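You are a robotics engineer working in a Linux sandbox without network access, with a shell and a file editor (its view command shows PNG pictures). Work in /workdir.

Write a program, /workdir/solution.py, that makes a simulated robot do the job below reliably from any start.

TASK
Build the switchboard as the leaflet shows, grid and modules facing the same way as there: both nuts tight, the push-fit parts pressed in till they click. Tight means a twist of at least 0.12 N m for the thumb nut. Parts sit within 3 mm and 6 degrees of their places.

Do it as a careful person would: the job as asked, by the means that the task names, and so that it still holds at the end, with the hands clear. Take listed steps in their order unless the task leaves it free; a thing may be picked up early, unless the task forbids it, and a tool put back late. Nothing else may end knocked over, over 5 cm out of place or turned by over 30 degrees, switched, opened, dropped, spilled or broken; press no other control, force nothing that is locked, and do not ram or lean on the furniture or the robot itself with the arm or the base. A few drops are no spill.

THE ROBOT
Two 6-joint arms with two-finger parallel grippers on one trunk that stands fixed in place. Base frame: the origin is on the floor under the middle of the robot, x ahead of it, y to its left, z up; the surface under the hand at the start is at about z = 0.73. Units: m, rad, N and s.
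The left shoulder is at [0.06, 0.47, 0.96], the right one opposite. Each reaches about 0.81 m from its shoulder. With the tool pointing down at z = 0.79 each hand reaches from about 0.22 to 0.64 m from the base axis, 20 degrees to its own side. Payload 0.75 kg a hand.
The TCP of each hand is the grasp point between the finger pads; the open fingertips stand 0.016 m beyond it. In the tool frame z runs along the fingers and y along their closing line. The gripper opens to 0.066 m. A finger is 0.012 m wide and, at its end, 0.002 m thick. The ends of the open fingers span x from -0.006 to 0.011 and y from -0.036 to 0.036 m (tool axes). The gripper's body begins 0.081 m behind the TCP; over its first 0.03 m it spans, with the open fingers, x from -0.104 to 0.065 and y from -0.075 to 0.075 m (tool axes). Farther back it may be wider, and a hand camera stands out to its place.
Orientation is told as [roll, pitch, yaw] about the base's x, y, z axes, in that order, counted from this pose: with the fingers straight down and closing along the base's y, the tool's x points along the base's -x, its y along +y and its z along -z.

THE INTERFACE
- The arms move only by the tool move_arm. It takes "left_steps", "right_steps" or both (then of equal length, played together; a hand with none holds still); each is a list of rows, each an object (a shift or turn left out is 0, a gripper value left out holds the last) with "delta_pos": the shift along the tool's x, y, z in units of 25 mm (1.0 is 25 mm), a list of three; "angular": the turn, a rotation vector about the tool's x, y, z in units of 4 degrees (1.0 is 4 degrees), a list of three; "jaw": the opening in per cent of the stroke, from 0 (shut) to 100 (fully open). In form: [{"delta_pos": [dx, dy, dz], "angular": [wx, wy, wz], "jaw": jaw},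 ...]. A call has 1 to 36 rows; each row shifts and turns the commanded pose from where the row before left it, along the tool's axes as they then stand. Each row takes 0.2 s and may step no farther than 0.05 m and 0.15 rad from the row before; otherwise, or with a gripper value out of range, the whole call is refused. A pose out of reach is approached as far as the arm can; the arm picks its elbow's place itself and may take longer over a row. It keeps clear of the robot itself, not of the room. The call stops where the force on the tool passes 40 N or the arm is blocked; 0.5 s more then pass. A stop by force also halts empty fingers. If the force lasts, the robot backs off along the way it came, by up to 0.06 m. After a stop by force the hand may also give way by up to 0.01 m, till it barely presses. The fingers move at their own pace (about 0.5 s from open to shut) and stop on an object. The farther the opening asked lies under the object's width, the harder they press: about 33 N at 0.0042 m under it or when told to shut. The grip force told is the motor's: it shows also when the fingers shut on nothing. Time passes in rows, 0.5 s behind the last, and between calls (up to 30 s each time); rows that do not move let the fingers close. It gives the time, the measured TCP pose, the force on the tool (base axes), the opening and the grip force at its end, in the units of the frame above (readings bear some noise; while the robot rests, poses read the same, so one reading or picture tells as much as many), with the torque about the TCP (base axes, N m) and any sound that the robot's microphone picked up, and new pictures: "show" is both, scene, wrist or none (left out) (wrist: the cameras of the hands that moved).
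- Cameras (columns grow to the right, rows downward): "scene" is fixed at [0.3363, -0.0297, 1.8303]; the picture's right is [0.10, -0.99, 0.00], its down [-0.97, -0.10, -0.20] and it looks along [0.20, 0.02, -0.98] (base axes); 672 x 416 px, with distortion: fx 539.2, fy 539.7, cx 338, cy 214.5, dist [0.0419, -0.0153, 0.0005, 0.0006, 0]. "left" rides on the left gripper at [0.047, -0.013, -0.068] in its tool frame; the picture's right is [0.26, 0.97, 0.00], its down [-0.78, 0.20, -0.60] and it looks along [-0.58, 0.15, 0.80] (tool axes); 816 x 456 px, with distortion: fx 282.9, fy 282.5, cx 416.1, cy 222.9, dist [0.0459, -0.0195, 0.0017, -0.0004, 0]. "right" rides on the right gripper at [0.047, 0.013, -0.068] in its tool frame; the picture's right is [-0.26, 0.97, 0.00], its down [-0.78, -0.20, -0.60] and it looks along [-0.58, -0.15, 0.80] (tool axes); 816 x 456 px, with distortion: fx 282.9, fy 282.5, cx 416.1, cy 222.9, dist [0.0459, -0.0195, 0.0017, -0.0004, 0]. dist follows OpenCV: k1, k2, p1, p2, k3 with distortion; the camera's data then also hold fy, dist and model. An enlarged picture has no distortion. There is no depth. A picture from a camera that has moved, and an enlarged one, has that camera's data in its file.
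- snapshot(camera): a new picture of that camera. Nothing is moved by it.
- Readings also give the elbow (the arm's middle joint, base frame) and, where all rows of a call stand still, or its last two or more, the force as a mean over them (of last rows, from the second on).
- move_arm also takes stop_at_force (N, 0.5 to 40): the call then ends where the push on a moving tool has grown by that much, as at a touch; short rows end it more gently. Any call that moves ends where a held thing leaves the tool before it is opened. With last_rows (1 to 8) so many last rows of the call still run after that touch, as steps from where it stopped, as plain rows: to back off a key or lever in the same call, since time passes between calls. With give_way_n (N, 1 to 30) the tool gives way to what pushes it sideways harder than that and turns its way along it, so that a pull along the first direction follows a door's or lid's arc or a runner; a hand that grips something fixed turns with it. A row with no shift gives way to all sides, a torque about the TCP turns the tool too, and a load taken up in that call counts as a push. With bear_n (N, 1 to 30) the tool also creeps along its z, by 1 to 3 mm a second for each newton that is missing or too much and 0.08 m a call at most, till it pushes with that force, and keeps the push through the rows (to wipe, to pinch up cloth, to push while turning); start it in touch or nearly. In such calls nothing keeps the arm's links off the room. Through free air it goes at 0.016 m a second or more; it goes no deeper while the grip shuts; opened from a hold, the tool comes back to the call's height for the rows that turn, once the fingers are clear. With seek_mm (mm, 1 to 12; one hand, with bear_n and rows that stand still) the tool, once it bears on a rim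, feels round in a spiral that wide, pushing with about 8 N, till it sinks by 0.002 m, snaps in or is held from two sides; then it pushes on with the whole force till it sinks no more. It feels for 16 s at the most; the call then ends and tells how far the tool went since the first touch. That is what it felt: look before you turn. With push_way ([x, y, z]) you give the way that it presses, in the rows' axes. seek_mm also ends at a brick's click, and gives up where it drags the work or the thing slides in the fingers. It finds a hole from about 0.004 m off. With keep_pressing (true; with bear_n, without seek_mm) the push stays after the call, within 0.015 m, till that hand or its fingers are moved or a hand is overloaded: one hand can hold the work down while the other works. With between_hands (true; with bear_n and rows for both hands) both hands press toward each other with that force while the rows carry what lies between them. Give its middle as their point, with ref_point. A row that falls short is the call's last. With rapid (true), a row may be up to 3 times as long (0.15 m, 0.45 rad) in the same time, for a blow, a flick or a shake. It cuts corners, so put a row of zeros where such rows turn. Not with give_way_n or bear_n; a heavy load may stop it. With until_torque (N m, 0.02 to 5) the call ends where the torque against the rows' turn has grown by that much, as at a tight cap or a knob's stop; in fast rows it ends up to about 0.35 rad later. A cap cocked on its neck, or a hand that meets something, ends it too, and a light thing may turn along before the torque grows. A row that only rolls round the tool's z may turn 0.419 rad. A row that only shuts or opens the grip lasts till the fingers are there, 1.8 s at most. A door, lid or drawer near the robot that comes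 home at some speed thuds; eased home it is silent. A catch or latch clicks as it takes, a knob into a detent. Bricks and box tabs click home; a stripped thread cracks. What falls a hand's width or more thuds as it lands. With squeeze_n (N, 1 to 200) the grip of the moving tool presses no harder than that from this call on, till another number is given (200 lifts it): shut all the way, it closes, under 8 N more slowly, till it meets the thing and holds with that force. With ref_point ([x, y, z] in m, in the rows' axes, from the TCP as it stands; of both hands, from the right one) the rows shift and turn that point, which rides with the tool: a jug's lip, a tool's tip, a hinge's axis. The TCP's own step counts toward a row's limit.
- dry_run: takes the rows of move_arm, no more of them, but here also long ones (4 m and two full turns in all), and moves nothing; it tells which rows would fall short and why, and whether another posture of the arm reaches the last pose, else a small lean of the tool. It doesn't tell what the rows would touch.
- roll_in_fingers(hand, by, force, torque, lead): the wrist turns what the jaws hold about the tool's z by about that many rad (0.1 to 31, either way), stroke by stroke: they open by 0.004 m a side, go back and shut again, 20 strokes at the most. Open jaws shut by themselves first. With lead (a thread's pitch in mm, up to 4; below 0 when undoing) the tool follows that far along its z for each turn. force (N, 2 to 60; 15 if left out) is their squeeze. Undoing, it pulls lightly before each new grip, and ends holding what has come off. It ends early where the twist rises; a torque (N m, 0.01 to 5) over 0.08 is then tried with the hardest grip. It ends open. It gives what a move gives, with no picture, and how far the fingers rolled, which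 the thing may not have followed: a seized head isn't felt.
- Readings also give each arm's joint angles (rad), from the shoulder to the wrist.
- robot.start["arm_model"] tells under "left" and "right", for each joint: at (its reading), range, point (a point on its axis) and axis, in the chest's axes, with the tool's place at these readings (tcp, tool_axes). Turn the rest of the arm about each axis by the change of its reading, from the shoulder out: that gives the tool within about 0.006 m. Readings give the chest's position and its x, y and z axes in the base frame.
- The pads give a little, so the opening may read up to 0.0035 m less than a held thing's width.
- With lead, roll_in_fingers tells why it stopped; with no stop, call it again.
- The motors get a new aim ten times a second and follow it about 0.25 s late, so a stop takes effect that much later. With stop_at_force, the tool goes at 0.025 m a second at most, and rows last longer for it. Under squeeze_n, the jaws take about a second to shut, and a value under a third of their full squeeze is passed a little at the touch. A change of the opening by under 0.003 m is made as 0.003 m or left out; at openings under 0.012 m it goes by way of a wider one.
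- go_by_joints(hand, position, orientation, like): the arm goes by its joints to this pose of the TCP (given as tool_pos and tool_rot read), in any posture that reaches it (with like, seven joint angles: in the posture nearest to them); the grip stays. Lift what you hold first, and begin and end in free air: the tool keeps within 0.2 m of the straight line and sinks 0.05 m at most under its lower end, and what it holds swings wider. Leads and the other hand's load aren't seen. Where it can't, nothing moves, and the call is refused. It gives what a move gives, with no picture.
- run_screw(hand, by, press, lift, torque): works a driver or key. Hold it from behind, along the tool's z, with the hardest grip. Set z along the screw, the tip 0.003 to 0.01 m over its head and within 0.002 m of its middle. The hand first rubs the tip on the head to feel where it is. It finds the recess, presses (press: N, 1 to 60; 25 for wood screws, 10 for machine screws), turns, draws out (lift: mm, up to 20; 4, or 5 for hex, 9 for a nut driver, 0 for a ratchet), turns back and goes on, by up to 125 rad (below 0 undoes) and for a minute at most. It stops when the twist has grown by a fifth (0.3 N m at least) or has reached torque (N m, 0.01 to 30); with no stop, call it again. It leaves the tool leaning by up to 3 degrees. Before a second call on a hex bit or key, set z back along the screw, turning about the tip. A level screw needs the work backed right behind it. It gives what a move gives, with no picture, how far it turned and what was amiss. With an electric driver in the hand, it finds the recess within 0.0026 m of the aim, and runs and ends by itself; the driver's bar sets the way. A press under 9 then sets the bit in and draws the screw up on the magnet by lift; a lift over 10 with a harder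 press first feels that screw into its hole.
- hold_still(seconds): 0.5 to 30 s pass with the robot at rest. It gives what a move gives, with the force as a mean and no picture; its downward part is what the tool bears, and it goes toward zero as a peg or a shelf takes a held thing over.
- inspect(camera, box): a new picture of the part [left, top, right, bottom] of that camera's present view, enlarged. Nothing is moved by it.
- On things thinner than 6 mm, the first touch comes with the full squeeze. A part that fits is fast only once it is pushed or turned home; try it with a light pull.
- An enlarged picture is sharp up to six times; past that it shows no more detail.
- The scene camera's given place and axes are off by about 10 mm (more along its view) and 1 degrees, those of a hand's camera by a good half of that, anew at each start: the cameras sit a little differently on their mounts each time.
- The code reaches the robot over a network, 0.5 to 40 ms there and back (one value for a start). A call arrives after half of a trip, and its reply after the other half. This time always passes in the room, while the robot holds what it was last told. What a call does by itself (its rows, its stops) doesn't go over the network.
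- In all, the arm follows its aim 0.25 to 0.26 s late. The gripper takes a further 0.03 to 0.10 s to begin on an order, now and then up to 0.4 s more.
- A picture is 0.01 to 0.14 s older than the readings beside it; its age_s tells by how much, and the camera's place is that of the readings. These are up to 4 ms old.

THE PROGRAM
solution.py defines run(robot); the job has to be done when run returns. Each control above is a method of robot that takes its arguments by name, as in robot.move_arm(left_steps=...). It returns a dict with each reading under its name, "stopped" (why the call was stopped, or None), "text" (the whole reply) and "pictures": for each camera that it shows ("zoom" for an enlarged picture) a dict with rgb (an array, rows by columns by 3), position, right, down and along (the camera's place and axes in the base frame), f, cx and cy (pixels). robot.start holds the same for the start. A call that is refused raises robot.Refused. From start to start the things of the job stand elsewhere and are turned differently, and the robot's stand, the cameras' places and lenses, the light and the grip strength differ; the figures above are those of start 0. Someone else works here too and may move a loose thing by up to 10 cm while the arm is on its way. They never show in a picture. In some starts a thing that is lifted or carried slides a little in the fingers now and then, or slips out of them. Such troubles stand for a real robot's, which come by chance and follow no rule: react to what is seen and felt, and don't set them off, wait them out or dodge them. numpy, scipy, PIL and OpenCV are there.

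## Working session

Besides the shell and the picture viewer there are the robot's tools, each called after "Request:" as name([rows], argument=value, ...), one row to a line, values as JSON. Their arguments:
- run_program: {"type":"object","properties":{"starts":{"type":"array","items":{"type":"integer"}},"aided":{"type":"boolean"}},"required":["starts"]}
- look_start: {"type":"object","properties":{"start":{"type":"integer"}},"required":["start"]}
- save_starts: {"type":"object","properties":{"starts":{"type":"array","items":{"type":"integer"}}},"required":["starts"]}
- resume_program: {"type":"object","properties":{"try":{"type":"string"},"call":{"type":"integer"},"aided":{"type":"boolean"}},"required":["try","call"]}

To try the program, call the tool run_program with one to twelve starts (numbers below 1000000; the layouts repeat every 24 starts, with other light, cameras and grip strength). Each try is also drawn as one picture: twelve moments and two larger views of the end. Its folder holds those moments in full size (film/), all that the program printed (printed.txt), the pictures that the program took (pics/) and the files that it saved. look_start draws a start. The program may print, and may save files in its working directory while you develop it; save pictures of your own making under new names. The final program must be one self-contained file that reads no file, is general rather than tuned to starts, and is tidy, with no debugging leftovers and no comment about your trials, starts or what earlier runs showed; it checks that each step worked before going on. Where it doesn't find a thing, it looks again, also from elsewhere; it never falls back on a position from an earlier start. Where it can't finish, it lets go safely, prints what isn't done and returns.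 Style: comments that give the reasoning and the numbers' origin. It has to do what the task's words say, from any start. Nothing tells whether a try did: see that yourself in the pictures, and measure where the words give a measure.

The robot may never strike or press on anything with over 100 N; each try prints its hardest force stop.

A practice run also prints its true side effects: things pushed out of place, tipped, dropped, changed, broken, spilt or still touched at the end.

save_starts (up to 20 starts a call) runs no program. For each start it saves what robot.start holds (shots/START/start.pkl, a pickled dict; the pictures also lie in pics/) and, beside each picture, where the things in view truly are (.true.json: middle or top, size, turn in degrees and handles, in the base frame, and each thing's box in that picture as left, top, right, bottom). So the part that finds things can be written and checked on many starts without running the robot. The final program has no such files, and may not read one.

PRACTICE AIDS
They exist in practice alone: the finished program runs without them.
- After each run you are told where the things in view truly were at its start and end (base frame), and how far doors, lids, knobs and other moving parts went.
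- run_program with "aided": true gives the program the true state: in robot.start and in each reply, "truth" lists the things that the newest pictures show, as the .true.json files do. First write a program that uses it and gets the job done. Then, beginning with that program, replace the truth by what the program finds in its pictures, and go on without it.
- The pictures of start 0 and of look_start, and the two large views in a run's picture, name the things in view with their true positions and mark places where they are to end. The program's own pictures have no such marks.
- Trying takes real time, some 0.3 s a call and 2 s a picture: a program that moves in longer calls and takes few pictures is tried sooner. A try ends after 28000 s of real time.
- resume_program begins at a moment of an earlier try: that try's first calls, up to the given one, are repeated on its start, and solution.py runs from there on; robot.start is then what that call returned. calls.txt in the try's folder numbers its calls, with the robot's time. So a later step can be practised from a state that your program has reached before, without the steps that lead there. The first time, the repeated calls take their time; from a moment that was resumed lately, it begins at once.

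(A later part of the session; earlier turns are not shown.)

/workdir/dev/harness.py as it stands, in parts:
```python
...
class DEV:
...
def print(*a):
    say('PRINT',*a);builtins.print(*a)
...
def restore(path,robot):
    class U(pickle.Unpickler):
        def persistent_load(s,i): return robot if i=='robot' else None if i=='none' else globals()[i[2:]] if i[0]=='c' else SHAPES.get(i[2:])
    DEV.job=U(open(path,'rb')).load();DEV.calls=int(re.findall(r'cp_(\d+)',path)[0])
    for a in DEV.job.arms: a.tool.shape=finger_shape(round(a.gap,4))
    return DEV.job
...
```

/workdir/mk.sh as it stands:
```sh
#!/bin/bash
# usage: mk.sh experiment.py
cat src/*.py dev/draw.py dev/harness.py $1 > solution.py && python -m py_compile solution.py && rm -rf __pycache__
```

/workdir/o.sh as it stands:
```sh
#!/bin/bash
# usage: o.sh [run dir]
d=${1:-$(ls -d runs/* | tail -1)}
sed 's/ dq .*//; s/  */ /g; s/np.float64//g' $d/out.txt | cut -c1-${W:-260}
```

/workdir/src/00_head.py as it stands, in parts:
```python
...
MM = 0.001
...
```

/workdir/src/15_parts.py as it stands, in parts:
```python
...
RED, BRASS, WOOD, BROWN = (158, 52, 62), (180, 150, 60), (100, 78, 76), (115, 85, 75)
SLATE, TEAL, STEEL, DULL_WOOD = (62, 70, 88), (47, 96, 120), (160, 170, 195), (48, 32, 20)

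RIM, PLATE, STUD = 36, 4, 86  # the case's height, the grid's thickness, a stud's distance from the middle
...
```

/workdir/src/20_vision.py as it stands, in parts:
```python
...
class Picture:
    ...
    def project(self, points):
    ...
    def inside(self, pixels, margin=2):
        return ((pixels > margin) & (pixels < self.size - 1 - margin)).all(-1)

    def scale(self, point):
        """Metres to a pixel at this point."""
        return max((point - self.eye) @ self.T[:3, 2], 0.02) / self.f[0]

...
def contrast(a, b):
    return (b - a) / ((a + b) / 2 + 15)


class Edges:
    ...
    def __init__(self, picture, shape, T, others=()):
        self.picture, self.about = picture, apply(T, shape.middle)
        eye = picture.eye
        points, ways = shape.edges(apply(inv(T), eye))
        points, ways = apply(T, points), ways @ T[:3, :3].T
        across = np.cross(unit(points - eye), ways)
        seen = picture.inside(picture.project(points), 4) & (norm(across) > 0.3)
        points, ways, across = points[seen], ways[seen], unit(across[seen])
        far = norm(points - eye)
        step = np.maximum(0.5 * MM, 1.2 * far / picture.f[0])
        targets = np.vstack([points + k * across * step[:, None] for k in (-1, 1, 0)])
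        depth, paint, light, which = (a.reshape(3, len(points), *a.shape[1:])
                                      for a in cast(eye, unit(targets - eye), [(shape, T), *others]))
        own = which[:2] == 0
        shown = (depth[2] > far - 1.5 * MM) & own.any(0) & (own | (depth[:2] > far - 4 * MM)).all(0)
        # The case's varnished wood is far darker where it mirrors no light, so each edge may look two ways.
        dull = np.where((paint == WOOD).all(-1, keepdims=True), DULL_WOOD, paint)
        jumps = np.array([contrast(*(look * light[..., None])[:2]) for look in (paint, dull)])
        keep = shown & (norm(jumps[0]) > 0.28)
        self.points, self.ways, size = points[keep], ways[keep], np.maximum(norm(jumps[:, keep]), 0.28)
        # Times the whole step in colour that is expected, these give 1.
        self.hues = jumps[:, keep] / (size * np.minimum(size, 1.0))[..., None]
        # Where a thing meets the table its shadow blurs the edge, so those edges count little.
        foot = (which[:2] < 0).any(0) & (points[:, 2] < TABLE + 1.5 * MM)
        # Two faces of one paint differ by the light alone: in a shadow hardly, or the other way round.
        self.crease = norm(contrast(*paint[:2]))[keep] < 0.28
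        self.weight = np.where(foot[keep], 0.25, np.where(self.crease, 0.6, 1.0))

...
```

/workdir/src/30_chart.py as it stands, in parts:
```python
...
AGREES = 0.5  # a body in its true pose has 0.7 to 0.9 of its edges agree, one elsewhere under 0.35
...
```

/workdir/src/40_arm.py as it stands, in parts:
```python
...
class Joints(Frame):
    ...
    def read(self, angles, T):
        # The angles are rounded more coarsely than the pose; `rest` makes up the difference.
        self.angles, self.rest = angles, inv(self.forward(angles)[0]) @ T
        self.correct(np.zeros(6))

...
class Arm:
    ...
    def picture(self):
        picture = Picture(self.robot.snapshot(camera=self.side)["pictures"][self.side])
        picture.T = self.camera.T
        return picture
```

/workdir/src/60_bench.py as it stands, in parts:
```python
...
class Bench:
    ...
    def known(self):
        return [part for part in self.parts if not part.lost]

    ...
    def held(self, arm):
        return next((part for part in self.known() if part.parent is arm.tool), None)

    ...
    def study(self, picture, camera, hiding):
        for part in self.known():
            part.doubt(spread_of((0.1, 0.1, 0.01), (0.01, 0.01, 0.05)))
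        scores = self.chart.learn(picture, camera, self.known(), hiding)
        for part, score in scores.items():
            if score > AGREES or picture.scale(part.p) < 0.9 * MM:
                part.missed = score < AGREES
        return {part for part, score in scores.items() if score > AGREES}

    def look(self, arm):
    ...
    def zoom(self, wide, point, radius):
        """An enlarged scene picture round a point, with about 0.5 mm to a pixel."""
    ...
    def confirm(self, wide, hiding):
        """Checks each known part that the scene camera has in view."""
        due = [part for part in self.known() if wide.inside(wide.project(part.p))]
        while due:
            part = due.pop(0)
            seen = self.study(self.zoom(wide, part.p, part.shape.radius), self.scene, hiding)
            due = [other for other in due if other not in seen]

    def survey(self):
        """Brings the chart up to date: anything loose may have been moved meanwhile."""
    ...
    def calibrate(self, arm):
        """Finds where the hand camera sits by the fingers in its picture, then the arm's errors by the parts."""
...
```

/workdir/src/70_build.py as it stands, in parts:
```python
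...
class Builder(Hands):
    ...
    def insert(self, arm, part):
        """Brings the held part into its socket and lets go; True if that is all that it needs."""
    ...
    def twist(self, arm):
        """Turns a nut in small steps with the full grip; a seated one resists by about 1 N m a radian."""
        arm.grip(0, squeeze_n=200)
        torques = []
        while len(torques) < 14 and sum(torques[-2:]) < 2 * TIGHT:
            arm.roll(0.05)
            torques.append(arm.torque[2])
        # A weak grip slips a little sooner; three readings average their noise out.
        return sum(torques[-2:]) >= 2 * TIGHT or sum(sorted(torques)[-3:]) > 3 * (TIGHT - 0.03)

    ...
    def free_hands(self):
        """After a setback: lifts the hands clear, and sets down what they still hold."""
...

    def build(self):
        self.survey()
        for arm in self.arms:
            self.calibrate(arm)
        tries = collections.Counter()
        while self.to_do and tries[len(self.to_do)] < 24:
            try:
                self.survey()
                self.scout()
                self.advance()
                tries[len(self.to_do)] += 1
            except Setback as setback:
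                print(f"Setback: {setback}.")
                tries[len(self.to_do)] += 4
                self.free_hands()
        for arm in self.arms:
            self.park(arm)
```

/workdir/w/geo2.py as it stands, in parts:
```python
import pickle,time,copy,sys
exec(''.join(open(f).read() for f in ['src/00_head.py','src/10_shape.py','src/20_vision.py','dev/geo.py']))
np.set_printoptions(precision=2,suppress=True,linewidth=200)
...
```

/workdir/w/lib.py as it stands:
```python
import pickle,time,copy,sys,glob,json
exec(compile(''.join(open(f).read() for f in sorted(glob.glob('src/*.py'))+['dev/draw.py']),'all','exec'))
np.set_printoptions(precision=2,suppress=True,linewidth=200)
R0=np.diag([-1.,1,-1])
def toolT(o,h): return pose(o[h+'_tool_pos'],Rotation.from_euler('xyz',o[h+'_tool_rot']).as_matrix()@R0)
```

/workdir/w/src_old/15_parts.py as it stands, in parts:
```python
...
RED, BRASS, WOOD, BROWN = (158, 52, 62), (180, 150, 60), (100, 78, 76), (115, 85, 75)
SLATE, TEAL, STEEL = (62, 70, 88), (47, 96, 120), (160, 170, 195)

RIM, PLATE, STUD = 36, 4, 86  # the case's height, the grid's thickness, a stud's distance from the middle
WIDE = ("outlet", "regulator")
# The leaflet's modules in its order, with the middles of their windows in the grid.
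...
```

```bash
cd /workdir && sel(){ W=${W:-170} ./o.sh runs/$1 | awk -v a=$2 -v b=$3 '$1>=a && $1<=b' | grep -v TRUTH; }; echo 'W=${W:-170} ./o.sh runs/$1 | awk -v a=$2 -v b=$3 '"'"'$1>=a && $1<=b'"'" > sel.sh; chmod +x sel.sh; sel 026_start28 606 619; echo; sel 026_start38 136 150; echo; sel 026_start38 546 562 | grep -v ' [lr] ';echo; sel 026_start39 305 338
```

```text
 606 632.8 r 4 tip [ 389.2 -158.7 19.3] err [-0.6 0.6 -0.5 -0.1 0.1 0.3] F [0. 0.4 1.6] Tz 0.03 gap 25.7
 607 632.8 look [-0.1 -0.2 -0.1 0.1 -0. -0. ] cas:83 gri:85 out:41 out:68 reg:89 swi:94 swi:95 nut:79
 613 638.5 r 1 tip [ 391.6 -158.2 3.5] err [ 0.6 0.9 -1.1 0.1 -0.2 0.1] F [-1.6 -0.6 0.5] Tz 0.01 gap 14.6
 614 639.9 r 4 tip [ 391.1 -158.6 24.5] err [ 0.1 0.5 -0.1 -0.2 -0. 0.3] F [ 1.8 0.5 -1.5] Tz -0.03 gap 14.6
 615 639.9 look [-0.2 -0.1 -0.1 0.1 -0. 0. ] cas:84 gri:86 reg:93 swi:95 nut:89 HELD [ 5.9 -0.4 20.1 0.1 21.8 -120.2]
 615 639.9 ===== insert
 615 639.9 ## insert right nut@(391,-159)
 616 643.9 r 16 tip [351.7 82.1 83.8] err [ 0.2 -1.7 -1.7 -0.2 0.1 0.2] F [-2.2 -5. 0.2] Tz 0.0 gap 14.6
 617 643.9 look [ 0.5 0.3 0.1 0.1 -0. -0. ] cas:86 gri:77 out:96 swi:90 swi:52 red:87 nut:91 HELD [ 5.6 -0.4 20.2 -0.2 21.4 -120.1]
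 617 643.9 REL nut [ 1.1 1.1 39.3 0.4 0.1 30.2]
 618 645.5 r 4 tip [351.1 82.9 62.5] err [-0.2 -0.6 -2.1 -0.1 -0. -0. ] F [0.4 1.5 0.6] Tz 0.02 gap 14.6
 619 645.5 look [ 0.1 0.1 0.1 -0. -0. -0. ] gri:79 out:97 swi:91 swi:55 red:90 nut:90 HELD [ 5.6 -0.4 20.3 -0.2 21. -120.1]
 619 645.5 REL nut [ 0.4 0. 18.1 0.2 0.2 30. ]
 619 645.5 PRINT Setback: the case is not where it was.
 619 645.5 ## free_hands

 140 124.0 l 1 tip [352.6 83.3 19.3] err [-0.8 0.6 -1.5 0.1 -0. -0.2] F [0.7 0.4 8.6] Tz -0.02 gap 42.8
 141 125.3 l 4 tip [352.5 81.4 40.8] err [-1. -1.2 -0.1 -0.2 0.1 -0.1] F [ 0.3 0. -2.8] Tz -0.02 gap 42.8
 142 125.3 look [-0.1 -0. -0.2 0. 0. -0. ] cas:58 out:75 red:82 kno:80 HELD [ 3.5 0.4 35.2 0.4 -0.2 0.4]
 142 125.3 ## set_down left outlet@(352,80) [310. 180. 730.]
 143 126.7 move_arm {} | stopped in row 4 (left hand): the held thing left the tool; the commanded pose is now the measured one | stopped in row 4 (left hand): the held t
 144 127.4 l 19 tip [353.2 81.2 87.2] err [-0.3 0. 0.1 0.1 0.2 -0. ] F [ 0.1 -0.3 -0.5] Tz -0.05 gap 0.0
 144 127.4 PRINT Setback: the left arm was stopped on its way.
 144 127.4 ## free_hands
 145 128.9 l 5 tip [354.4 81. 117.7] err [ 0.9 -0.1 0.6 -0.1 -0.2 0.2] F [ 0.3 0.1 -0.9] Tz 0.02 gap 0.0
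 145 128.9 ## survey
 146 134.1 l 23 tip [330.2 489.2 139.4] err [ 0.2 -0.8 -0.6 -0. 0.1 -0.2] F [ 2.5 0.1 -0.4] Tz 0.02 gap 0.0
 148 134.1 look [-0.1 0. -0. -0. -0. 0. ] cas:78 gri:75 cov:87 reg:92 swi:88 red:95 bla:95 nut:77
 149 134.1 look [ 0. -0. 0. 0. 0. 0.] out:95 swi:96 swi:98
 150 134.1 look [ 0. 0.1 -0. -0. 0. 0. ] gri:86 out:98 swi:95 swi:87 swi:95 swi:96

 547 496.1 look [ 0.2 -0. 0.1 0. 0. 0. ] cas:47 gri:83 out:96 out:96 red:92 bla:92 kno:71
 548 496.1 look [ 0. -0. 0. 0. 0. -0.] cov:88 reg:98 pil:94
 549 496.1 look [ 0. 0. 0. -0. 0. 0.] swi:93 swi:93
 550 496.1 look [-0. 0. -0. -0. -0. -0.] out:96 out:99 swi:96 swi:93 swi:92
 551 496.1 look [ 0. 0. 0. -0. 0. 0.] reg:91 pil:90 fus:91 nut:87 nut:83
 552 496.1 look [ 0.1 -0. 0.1 0. 0. 0. ] cas:47 gri:83 out:96 out:95 red:92 bla:93 kno:73
 553 496.1 look [ 0. -0. 0. 0. 0. -0.] cov:88 reg:98 pil:93
 554 496.1 look [ 0. 0. 0. -0. 0. 0.] swi:93 swi:93
 555 496.1 look [-0. 0. -0. -0. -0. 0.] out:96 out:99 swi:96 swi:93 swi:92
 556 496.1 look [ 0. 0. 0. -0. 0. -0.] reg:92 pil:89 fus:91 nut:87 nut:83
 557 496.1 look [ 0.1 -0. 0.1 0. 0. 0. ] cas:47 gri:83 out:95 out:95 red:92 bla:93 kno:74
 558 496.1 look [ 0. -0. 0. 0. 0. -0.] cov:88 reg:98 pil:93
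 559 496.1 look [ 0. 0. 0. -0. 0. -0.] swi:93 swi:93
 560 496.1 look [-0. 0. -0. -0. -0. 0.] out:96 out:99 swi:96 swi:93 swi:92
 561 496.1 look [ 0. 0. 0. -0. 0. -0.] reg:91 pil:90 fus:91 nut:87 nut:83
 562 496.1 AUDIT []
 562 496.1 ===== advance 3 nut
 562 496.1 PRINT Setback: the case is not to be seen.
 562 496.1 ## free_hands
 562 496.1 ## survey

 308 321.5 look [ 0. -0.2 -0. 0. -0. -0. ] cas:80 reg:89 red:83 HELD [ 6.8 -0.3 23. -1.5 12.2 0.6]
 308 321.5 REL red bar [-0.4 -0.3 8.7 -0.5 -0. 0.1]
 311 323.5 look [-0. -0.1 -0.2 0. 0. -0. ] cas:77 reg:86 red:83 HELD [ 6.9 -0.2 22.7 -0.8 12.3 0.4]
 311 323.5 REL red bar [-0.3 0.3 3.3 0.5 -0.1 0.1]
 312 324.7 l 3 tip [378.5 0.7 20.1] err [ 0.5 -0.1 2.9 -0.2 -0.1 0.2] F [-5.1 8.3 6.8] Tz 0.0 gap 10.9
 313 325.4 l 1 tip [378.5 0.5 20.1] err [ 0.5 -0.3 2.9 -0. 0.2 0.2] F [-4.1 9. 7. ] Tz -0.01 gap 10.9
 314 326.2 l 1 tip [378.4 0.7 19.9] err [ 0.4 -0.2 2.7 0. 0.2 0. ] F [-1.3 3. 10.8] Tz 0.06 gap 10.9
 315 326.9 move_arm {} | None | heard: snap
 315 326.9 l 1 tip [378.2 1.1 18.9] err [ 0.2 0.2 1.7 0.2 0.1 -0.1] F [-1.5 0. 16.8] Tz 0.07 gap 10.9
 317 328.6 l 1 tip [378.4 1.2 18.7] err [ 0.2 0.1 -0.2 0.1 -0.1 0. ] F [ 1.4 -1.2 -0.8] Tz -0.02 gap 16.8
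 318 330.1 l 5 tip [379. 0.5 60.5] err [ 0.8 -0.6 1.6 -0.1 -0.3 0.1] F [ 0.3 -0.1 -2.2] Tz -0.01 gap 16.8
 319 331.1 l 1 tip [379. 0.5 61.7] err [ 0.8 -0.6 2.8 -0.2 -0.2 0.1] F [ 2.1 -1.3 -2.3] Tz 0.0 gap 50.0
 320 331.1 look [-0.1 0. -0. 0.1 -0. -0. ] cas:85 reg:87 fus:77 red:89 bla:79 kno:87 nut:82
 320 331.1 REL red bar [ 0.2 0.2 1. -0. 0. -0.1]
 320 331.1 ## survey
 321 335.4 l 18 tip [331.5 490.4 138.8] err [ 1.5 0.4 -1.2 0.1 -0. -0.3] F [2.8 0. 0.3] Tz 0.05 gap 50.0
 323 335.4 look [-0.2 0.1 -0.2 -0. -0. -0. ] cas:55 out:95 swi:92 red:92 nut:74
 324 335.4 look [-0. -0.1 0. 0. -0. 0. ] gri:63 swi:88 swi:87 swi:91
 325 335.4 look [ 0.1 -0. 0. 0. 0. 0. ] cov:89 reg:90 pil:92 fus:91 kno:83 nut:86
 326 335.4 look [-0. 0. -0. -0. -0. -0.] gri:79 out:97 out:80 swi:93 swi:92
 327 335.4 look [ 0. 0. 0. -0. 0. -0.] cas:29 reg:90 bla:92 kno:73 nut:84
 328 335.4 look [-0.2 0.1 -0.1 -0. -0. -0. ] cas:56 out:95 swi:92 red:92 nut:74
 329 335.4 look [-0. -0.1 0. 0. -0. 0. ] gri:63 swi:91 swi:87 swi:91
 330 335.4 look [ 0.1 -0. 0. 0. 0. 0. ] cov:89 reg:90 pil:92 fus:92 kno:83 nut:86
 331 335.4 look [-0. 0. -0. -0. -0. 0.] gri:69 out:96 out:82 swi:91 swi:93
 332 335.4 look [ 0. 0. 0. -0. 0. -0.] cas:31 reg:91 bla:91 kno:74 nut:84
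 333 335.4 look [-0.1 0.1 -0.1 -0. -0. -0. ] cas:56 out:95 swi:92 red:92 nut:73
 334 335.4 look [-0. -0. 0. 0. -0. 0.] gri:63 swi:91 swi:86 swi:92
 335 335.4 look [ 0.1 -0. 0. 0. 0. 0. ] cov:89 reg:90 pil:92 fus:92 kno:83 nut:86
 336 335.4 look [-0. 0. -0. -0. -0. -0.] gri:70 out:96 out:81 swi:92 swi:93
 337 335.4 look [ 0. 0. 0. -0. 0. -0.] cas:25 reg:91 bla:91 kno:75 nut:84
 338 335.4 AUDIT []
 338 335.4 ===== advance 1 black bar
 338 335.4 PRINT Setback: the case is not to be seen.
 338 335.4 ## free_hands
 338 335.4 ## survey
```

```bash
cd /workdir && python w/show.py 026_start39 323,327,324 3; cp w/a.png w/b.png; python w/show.py 026_start38 547,142,148 3; python -c "
import cv2,numpy as np
a,b=cv2.imread('w/b.png'),cv2.imread('w/a.png');b=cv2.resize(b,(a.shape[1],b.shape[0]*a.shape[1]//b.shape[1]));cv2.imwrite('w/a.png',np.vstack([a,b]))"
```

```text
(no output)
```

View /workdir/w/a.png

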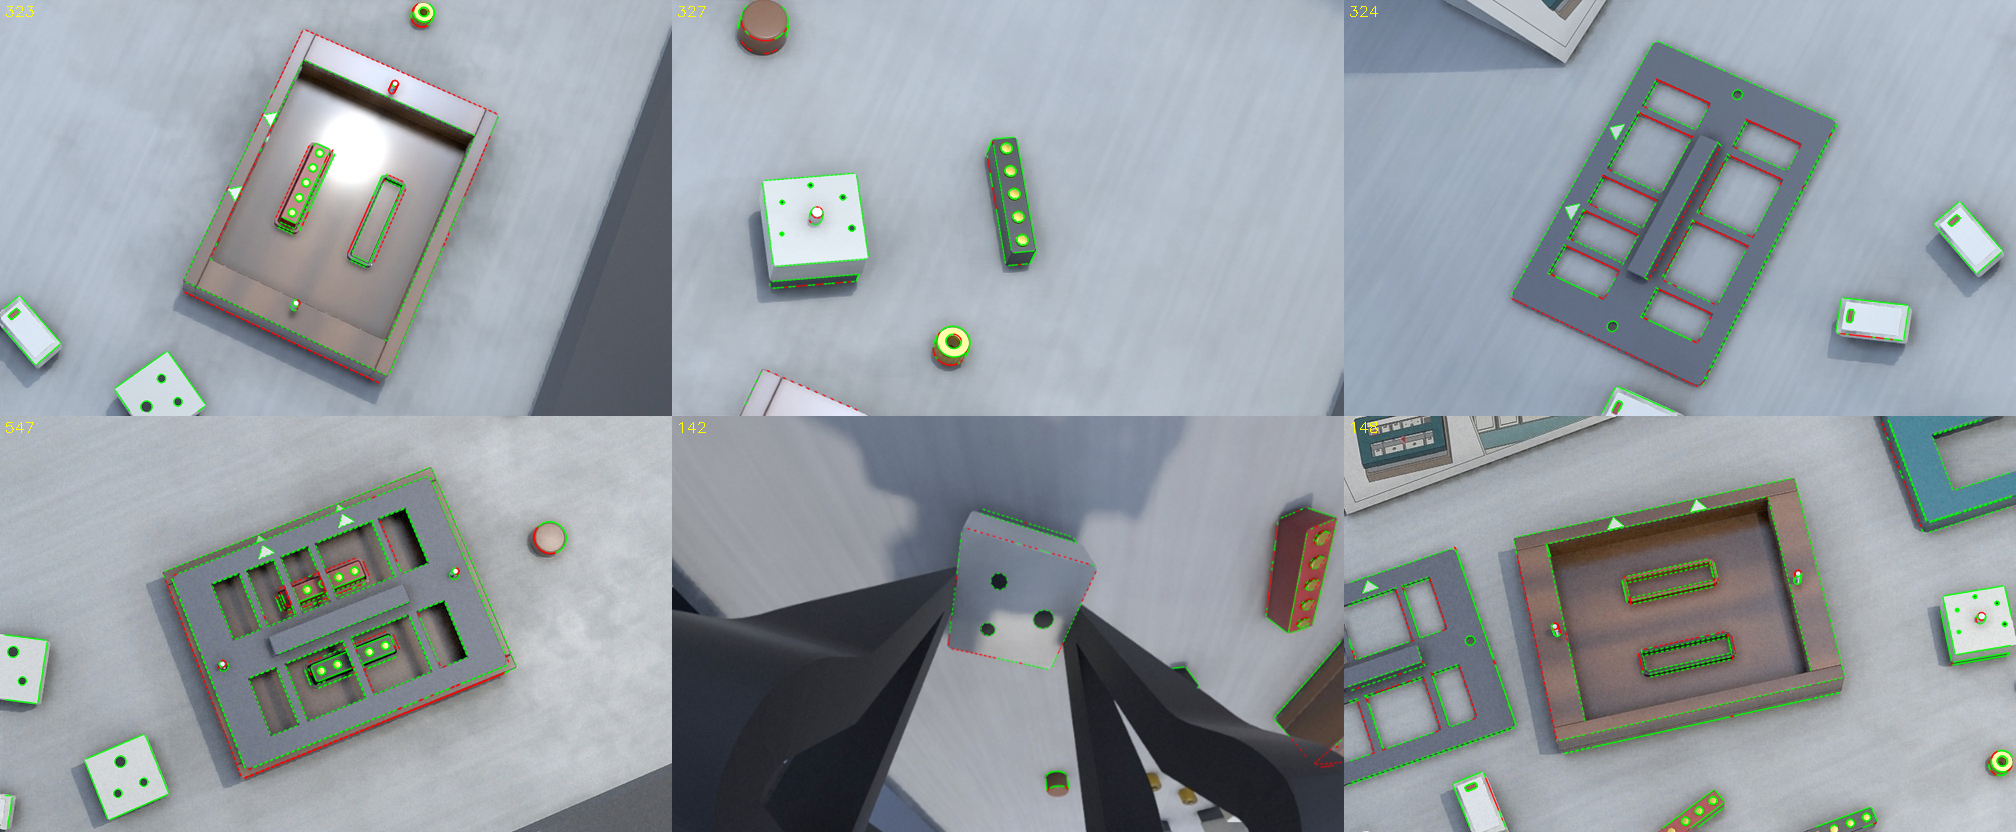

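```bash
cd /workdir && python - <<'EOF'
s=open('src/60_bench.py').read()
s=s.replace('''        for part, score in scores.items():
            if score > AGREES or picture.scale(part.p) < 0.9 * MM:
                part.missed = score < AGREES
        return {part for part, score in scores.items() if score > AGREES}
''','''        seen = set()
        for part, score in scores.items():
            # A part in its seat vouches for those that it is fitted to, which it may hide.
            while score > AGREES and isinstance(part, Part):
                seen.add(part)
                part = part.parent
        for part in seen | {part for part in scores if picture.scale(part.p) < 0.9 * MM}:
            part.missed = part not in seen
        return seen
''')
s=s.replace('''        due = [part for part in self.known() if wide.inside(wide.project(part.p))]
        while due:
            part = due.pop(0)
            seen = self.study(self.zoom(wide, part.p, part.shape.radius), self.scene, hiding)
            due = [other for other in due if other not in seen]
''','''        seen = set()
        for part in self.known():
            if part not in seen and part.parent is None and wide.inside(wide.project(part.p)):
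                seen |= self.study(self.zoom(wide, part.p, part.shape.radius), self.scene, hiding)
        for part in seen:
            part.missed = False
''')
open('src/60_bench.py','w').write(s)
s=open('src/20_vision.py').read()
s=s.replace('''        # The case's varnished wood is far darker where it mirrors no light, so each edge may look two ways.
        dull = np.where((paint == WOOD).all(-1, keepdims=True), DULL_WOOD, paint)
        jumps = np.array([contrast(*(look * light[..., None])[:2]) for look in (paint, dull)])
''','''        looks = [np.where((paint == WOOD).all(-1, keepdims=True), sheen, paint) for sheen in SHEENS]
        jumps = np.array([contrast(*(look * light[..., None])[:2]) for look in looks])
''')
open('src/20_vision.py','w').write(s)
s=open('src/15_parts.py').read()
s=s.replace('''SLATE, TEAL, STEEL, DULL_WOOD = (62, 70, 88), (47, 96, 120), (160, 170, 195), (48, 32, 20)
''','''SLATE, TEAL, STEEL = (62, 70, 88), (47, 96, 120), (160, 170, 195)
# The case's varnished wood as it mirrors the ceiling, nothing, or a lamp.
SHEENS = WOOD, (48, 32, 20), (190, 180, 190)
''')
open('src/15_parts.py','w').write(s)
s=open('src/70_build.py').read()
s=s.replace('''        self.survey()
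        for arm in self.arms:
            self.calibrate(arm)
        tries =''','''        tries =''')
s=s.replace('''    def build(self):''','''    def prepare(self):
        self.survey()
        for arm in self.arms:
            self.calibrate(arm)

    def build(self):''')
open('src/70_build.py','w').write(s)
EOF
cat > dev/full.py <<'EOF'
import glob
def main(robot):
    if robot.start.get('t')==0:
        J=DEV.job=Builder(robot);J.prepare()
    else:
        J=restore(open('/workdir/w/resume.txt').read().strip(),robot)
        for a in J.arms:
            p=J.held(a)
            if p:
                try:
                    if J.insert(a,p): J.to_do.pop(0)
                except Setback as e: print('Setback',e);J.free_hands()
    J.build();print('left to do',len(J.to_do))
EOF
cat > rs.sh <<'EOF'
#!/bin/bash
# usage: rs.sh RUN CALL  -> prepares a resumed build
echo /workdir/runs/$1/cp_$2.pkl > w/resume.txt; ls runs/$1/cp_$2.pkl; ./mk.sh ${3:-dev/full.py}
EOF
chmod +x rs.sh; ./sel.sh 026_start28 505 604 | grep -v 'TRUTH\|squeeze\|look' | cut -c1-130 | tail -64
```

```text
 523 524.1 r 14 tip [352.2 -83.9 43.6] err [-0.4 -1. 0. -0.2 0.2 -0.9] F [-0.7 -1.4 -0.9] Tz 0.0 gap 28.3
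 524 524.1 REL nut [ 0.1 0.1 4.2 -0. 0. 0. ]
 526 526.7 r 1 tip [352.3 -84. 43.7] err [ 0.4 -0. -0.1 0. -0. -0.1] F [ 0.6 0.4 -0.1] Tz -0.01 gap 14.3
 527 530.9 move_arm {'until_torque': 0.06} | None | 
 527 530.9 r 14 tip [349.8 -82.4 43.7] err [ 0. -0. -0.1 0.1 0.1 1. ] F [-1.6 -1. 0.1] Tz 0.05 gap 14.3
 528 531.8 r 1 tip [350.2 -82.6 43.8] err [ 0.4 -0.2 -0. -0. 0. -0. ] F [ 0. -0.6 -0.1] Tz -0.03 gap 28.3
 529 535.2 r 14 tip [352.6 -84.2 43.7] err [ 0.8 -0.3 -0.1 -0. -0.2 -0.6] F [-0.7 0. 0.3] Tz 0.03 gap 28.3
 530 535.2 REL nut [ 0.2 0.1 3.5 -0. 0. 0. ]
 532 537.9 r 1 tip [352.5 -83.9 43.6] err [-0.1 0.4 -0.3 -0. -0.1 -0.1] F [-0.9 0.4 0. ] Tz -0.03 gap 14.3
 533 541.3 move_arm {'until_torque': 0.06} | None | 
 533 541.3 r 14 tip [350.8 -82.2 43.7] err [ 0.3 0.5 -0.1 0.1 -0.1 0.9] F [ 0.2 0.2 -0.2] Tz 0.0 gap 14.3
 534 542.2 r 1 tip [351.3 -82.1 43.7] err [ 0.7 0.6 -0.1 0.2 -0.2 0.3] F [ 0.6 2. -0.9] Tz -0.01 gap 28.3
 535 545.6 r 14 tip [352.8 -84.4 43.6] err [ 0.2 -0.1 -0.2 -0.1 -0.1 -0.5] F [ 0.5 1.2 -0.6] Tz 0.01 gap 28.3
 536 545.6 REL nut [ 0.2 0.1 3. -0. 0. -0. ]
 538 548.3 r 1 tip [352.8 -84.2 43.6] err [ 0.3 0.2 -0.2 -0. -0. -0.1] F [ 0.5 -0.2 0.4] Tz -0.02 gap 14.6
 539 552.0 move_arm {'until_torque': 0.06} | None | 
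 539 552.0 r 14 tip [350.3 -82.8 43.7] err [-0.2 0.1 -0.1 -0.1 0.1 0.9] F [0.6 0.8 0.1] Tz 0.01 gap 14.3
 540 553.0 r 1 tip [350.5 -83.1 43.5] err [ 0.1 -0.2 -0.3 -0.1 -0. 0. ] F [ 0. -0.4 -1.5] Tz -0.02 gap 28.3
 541 556.4 r 14 tip [352.3 -83.9 44. ] err [-0.2 0.5 0.1 -0. -0. -0.8] F [ 0.9 -0.7 -0.3] Tz -0.04 gap 28.3
 542 556.4 REL nut [ 0.3 0.1 2.3 -0. 0. -0. ]
 544 559.1 r 1 tip [352.9 -84. 44.2] err [ 0.6 0.1 -0. 0.1 -0.1 -0. ] F [ 0.6 -0.5 0.1] Tz -0.01 gap 14.3
 545 562.5 move_arm {'until_torque': 0.06} | None | 
 545 562.5 r 14 tip [349.3 -82.9 44. ] err [-0.9 -0.4 -0.2 -0.2 0.1 0.5] F [-1.1 -1. -1.1] Tz -0.02 gap 14.3
 546 563.5 r 1 tip [350.1 -81.9 44.2] err [-0.1 0.6 -0.1 0.1 -0. 0.1] F [0.3 0.3 0.2] Tz 0.0 gap 28.3
 547 566.9 r 14 tip [352.2 -83.8 44.2] err [-0.1 0.3 -0. 0.1 0. -0.5] F [-0.4 0. -0.7] Tz -0.03 gap 28.3
 548 566.9 REL nut [ 0.3 0.1 1.6 -0. 0. -0. ]
 561 579.4 r 1 tip [351.5 -85.3 43.5] err [-0.1 -0. 0.1 -0. -0. 0. ] F [-0.6 0.4 -0.4] Tz -0.04 gap 14.3
 562 582.9 move_arm {'until_torque': 0.06} | None | 
 562 582.9 r 15 tip [348.8 -83.8 42.9] err [-0.8 -0.1 -0.4 -0. 0.1 0.9] F [-1.2 -1.1 -0.2] Tz 0.0 gap 14.3
 563 583.7 r 1 tip [349.2 -84. 43. ] err [-0.4 -0.3 -0.4 -0.1 -0. -0. ] F [-0.5 0.1 -0.5] Tz -0.01 gap 28.3
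 564 587.0 r 14 tip [352. -85.2 43.4] err [ 0.4 0. 0. -0.1 -0.1 -0.5] F [ 1.2 1. -0.1] Tz 0.01 gap 28.3
 565 587.0 REL nut [ 0.3 0. 1. -0. 0. -0. ]
 567 589.8 r 1 tip [351.5 -85.5 43.3] err [-0.4 -0.3 -0.3 -0. 0.1 -0.1] F [ 0.1 0.1 -0.3] Tz -0.01 gap 14.3
 568 593.0 move_arm {'until_torque': 0.06} | stopped in row 12 (right hand): the torque grew by the amount asked; the commanded po
 569 593.7 r 14 tip [344.4 -84.5 43.1] err [ 0.1 -0. 0. -0. -0. 0.1] F [0.7 0.7 0. ] Tz 0.04 gap 14.3
 570 594.7 r 1 tip [344.6 -84.7 43.2] err [ 0.3 -0.2 0. -0.1 -0.1 0.1] F [0.8 0.2 0.1] Tz -0.02 gap 28.3
 571 597.6 r 12 tip [350.3 -84.7 43.2] err [ 0.1 0.4 0.1 0.1 -0.1 -0.7] F [ 1.1 0.9 -0.4] Tz -0.02 gap 28.3
 572 597.6 REL nut [ 0.3 0. 0.4 -0. 0. -0. ]
 576 601.4 r 1 tip [352.2 -86. 43.4] err [ 0.1 0.3 0.1 -0. -0.1 0. ] F [-0.1 -1.6 0.1] Tz 0.02 gap 14.8
 577 602.1 r 1 tip [352.4 -86. 43.4] err [ 0.1 0.4 0.1 0.1 -0.1 1. ] F [ 0.2 -0.7 0. ] Tz 0.15 gap 14.8
 578 602.9 r 1 tip [352.5 -86.2 43.4] err [ 0.1 0.4 0.1 0.1 -0.1 1.2] F [-0.1 -1. 0.4] Tz 0.17 gap 14.8
 579 603.6 r 1 tip [352.6 -86.5 43.3] err [ 0.2 0.2 0. 0. -0. 1.2] F [ 0.8 -0.4 1.4] Tz 0.2 gap 14.8
 580 604.4 r 1 tip [352.7 -86.7 43.3] err [ 0.3 0.2 0. 0. -0. 1.5] F [1.2 2.4 0.6] Tz 0.22 gap 14.8
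 581 605.1 r 1 tip [353. -86.8 43.3] err [ 0.5 0.3 0. 0.1 -0.1 1.3] F [0.3 0.5 0.7] Tz 0.17 gap 14.8
 582 605.8 r 1 tip [353.1 -87.2 43.3] err [ 0.5 0.1 0. 0. -0.1 0.9] F [ 2.2 1.4 -0.9] Tz 0.15 gap 14.8
 583 606.6 r 1 tip [353.7 -87.4 43.4] err [ 1. 0. 0.1 0.1 -0. 0.5] F [ 1.4 1.4 -0.1] Tz 0.07 gap 14.6
 584 607.3 r 1 tip [354.1 -87.7 43.3] err [ 1.4 -0.1 0. 0.1 -0.1 0.5] F [2.9 1.2 2.5] Tz 0.0 gap 14.3
 585 608.1 r 1 tip [354.4 -88.2 43.2] err [ 1.7 -0.4 -0.1 0.1 -0.1 0.4] F [ 2.2 2.5 -0.1] Tz 0.01 gap 14.3
 586 608.8 r 1 tip [354.8 -88.5 43.2] err [ 2.1 -0.5 -0.1 0.1 -0.2 0.1] F [ 0.2 -0.1 0.3] Tz -0.03 gap 13.8
 587 609.6 r 1 tip [355. -88.7 43.2] err [ 2.3 -0.5 -0.1 0.1 -0.3 0.6] F [2.6 1. 1.2] Tz 0.05 gap 13.8
 588 610.5 r 1 tip [355. -89.1 43.1] err [ 2.3 -0.6 -0.2 0. -0.3 0.5] F [1.7 0.6 1.7] Tz 0.1 gap 13.8
 589 611.3 r 1 tip [355. -89.2 43.1] err [ 2.3 -0.6 -0.2 0. -0.3 0.9] F [ 1.3 -0.2 0.1] Tz 0.13 gap 13.8
 590 612.0 r 1 tip [355.1 -89.5 43.1] err [ 2.4 -0.7 -0.1 0. -0.4 1. ] F [ 1.4 -0.5 0.9] Tz 0.13 gap 13.8
 591 613.0 r 1 tip [354.8 -89.4 43.2] err [ 2.1 -0.6 -0.1 0. -0.3 0.1] F [0.8 0.2 0.5] Tz 0.02 gap 27.8
 592 613.9 r 2 tip [353.4 -87.4 43.5] err [ 1.3 -1.2 0.2 -0.1 -0. -0.6] F [ 0.2 -0.6 -1.2] Tz 0.01 gap 27.8
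 593 613.9 REL nut [ 0.3 -0. 0.2 -0. 0. -0. ]
 594 614.8 r 1 tip [353.4 -87.4 43.5] err [ 1.2 -1.2 0.2 -0.1 -0. -0.2] F [-1. -0.6 -1. ] Tz 0.03 gap 27.8
 595 616.3 r 5 tip [354.1 -86.5 83.5] err [ 2. -0.2 0.3 -0. -0.3 -0.2] F [ 0.2 0.5 -2.3] Tz 0.01 gap 27.8
 595 616.3 ## survey
 597 625.2 r 39 tip [ 332. -488.9 139.3] err [ 2. 1.1 -0.7 0.2 0.2 0. ] F [ 3.9 -0.8 0.1] Tz 0.03 gap 27.8
 603 625.2 AUDIT []
 603 625.2 ===== advance 4 nut
 603 625.2 ## pick nut@(389,-160) right c1.7 lean18 w16
 604 631.2 r 21 tip [ 389.5 -158.8 49.2] err [-0.4 0.5 0.4 -0.2 0.1 0.4] F [0.7 0.2 1.1] Tz 0.06 gap 39.8
```

```bash
cd /workdir && python - <<'EOF'
s=open('src/70_build.py').read()
s=s.replace('''        while len(torques) < 14 and''','''        # The pads slip over the knurl's corners and bite again on its flats.
        while len(torques) < 24 and''')
open('src/70_build.py','w').write(s)
EOF
./rs.sh 026_start28 603
```

```text
runs/026_start28/cp_603.pkl
```

Request:
resume_program(try="026_start28", call=603, aided=true)

```text
start 28: the program ran to its end; ended at 1349 s after 712 calls; force stops 0; side effects: none; picture: runs/027_start28/film.png
truly, at the start (base frame, m): switchboard case middle [0.625, -0.007, 0.755], turned -97.0 degrees; module grid middle [0.703, 0.224, 0.737], turned -92.0 degrees; red terminal bar middle [0.471, 0.031, 0.738], turned -67.0 degrees; black terminal bar middle [0.489, -0.053, 0.738], turned -108.0 degrees; thumb nut middle [0.412, -0.045, 0.735], turned -93.0 degrees; thumb nut middle [0.46, -0.162, 0.735], turned -67.0 degrees; pilot module middle [0.588, -0.263, 0.746], turned -98.0 degrees; switch module middle [0.568, 0.352, 0.747], turned -105.0 degrees; switch module middle [0.499, 0.223, 0.747], turned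 -64.0 degrees; fan regulator middle [0.554, -0.182, 0.749], turned -81.0 degrees; fuse module middle [0.544, -0.316, 0.746], turned -111.0 degrees; switch module middle [0.567, 0.2, 0.747], turned -116.0 degrees; outlet module middle [0.479, 0.298, 0.745], turned -121.0 degrees; outlet module middle [0.493, 0.138, 0.745], turned -78.0 degrees; switch module middle [0.559, 0.133, 0.747], turned -98.0 degrees; regulator knob middle [0.389, -0.241, 0.737], turned -82.0 degrees
truly, at the end (base frame, m): switchboard case middle [0.344, 0.003, 0.755], turned -89.0 degrees; module grid middle [0.344, 0.004, 0.773], turned -89.0 degrees; thumb nut middle [0.345, -0.083, 0.775], turned -24.0 degrees; pilot module middle [0.378, 0.067, 0.774], turned -88.0 degrees; switch module middle [0.31, -0.059, 0.775], turned -89.0 degrees; switch module middle [0.378, 0.041, 0.775], turned -89.0 degrees; fan regulator middle [0.38, -0.021, 0.777], turned -89.0 degrees; fuse module middle [0.38, -0.058, 0.775], turned -89.0 degrees; switch module middle [0.379, 0.016, 0.775], turned -89.0 degrees; outlet module middle [0.31, -0.021, 0.773], turned -89.0 degrees; outlet module middle [0.309, 0.028, 0.773], turned -89.0 degrees; switch module middle [0.308, 0.066, 0.775], turned -89.0 degrees; regulator knob middle [0.38, -0.021, 0.795], turned -51.0 degrees; cover plate middle [0.344, 0.003, 0.777], turned -89.0 degrees
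left to do 0
```

```bash
cd /workdir; W=150 ./o.sh | grep -E 'PRINT|Error|real|AUDIT \[.+\]|=====|heard' | tail -60
```

```text
 609 0.0 ===== advance 4 nut
 621 640.2 ===== insert
 764 810.0 ===== advance 5 outlet
 773 820.7 ===== insert
 797 842.2 move_arm {} | None | heard: snap
 809 850.7 ===== advance 6 outlet
 818 861.5 ===== insert
 844 885.1 move_arm {} | None | heard: snap
 856 893.9 ===== advance 7 regulator
 868 908.6 ===== insert
 886 925.5 move_arm {} | None | heard: snap
 898 933.7 ===== advance 8 switch
 907 944.4 ===== insert
 922 958.5 move_arm {} | None | heard: snap
 934 967.2 ===== advance 9 switch
 949 982.8 ===== insert
 971 1004.1 move_arm {} | None | heard: snap
 983 1013.2 ===== advance 10 switch
 992 1023.2 ===== insert
1010 1041.6 move_arm {} | None | heard: snap
1021 1050.4 ===== advance 11 switch
1030 1063.0 ===== insert
1055 1089.0 move_arm {} | None | heard: snap
1065 1098.8 ===== advance 12 pilot
1080 1115.8 ===== insert
1120 1150.6 move_arm {} | None | heard: snap
1130 1159.9 ===== advance 13 fuse
1139 1171.3 ===== insert
1160 1192.3 move_arm {} | None | heard: snap
1170 1200.8 ===== advance 14 cover
1193 1227.0 ===== advance 14 cover
1208 1244.5 ===== insert
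1251 1285.8 move_arm {} | None | heard: snap
1261 1295.5 AUDIT ['nut 169mm 0deg']
1261 1295.5 ===== advance 15 knob
1273 1308.5 ===== insert
1286 1322.0 go_by_joints {'hand': 'right'} | None | heard: pop
1309 1340.4 move_arm {} | None | heard: snap
1315 1349.1 PRINT left to do 0
1315 1349.1 ===== end
1315 1349.1 real 713 s, cpu 46 s
```

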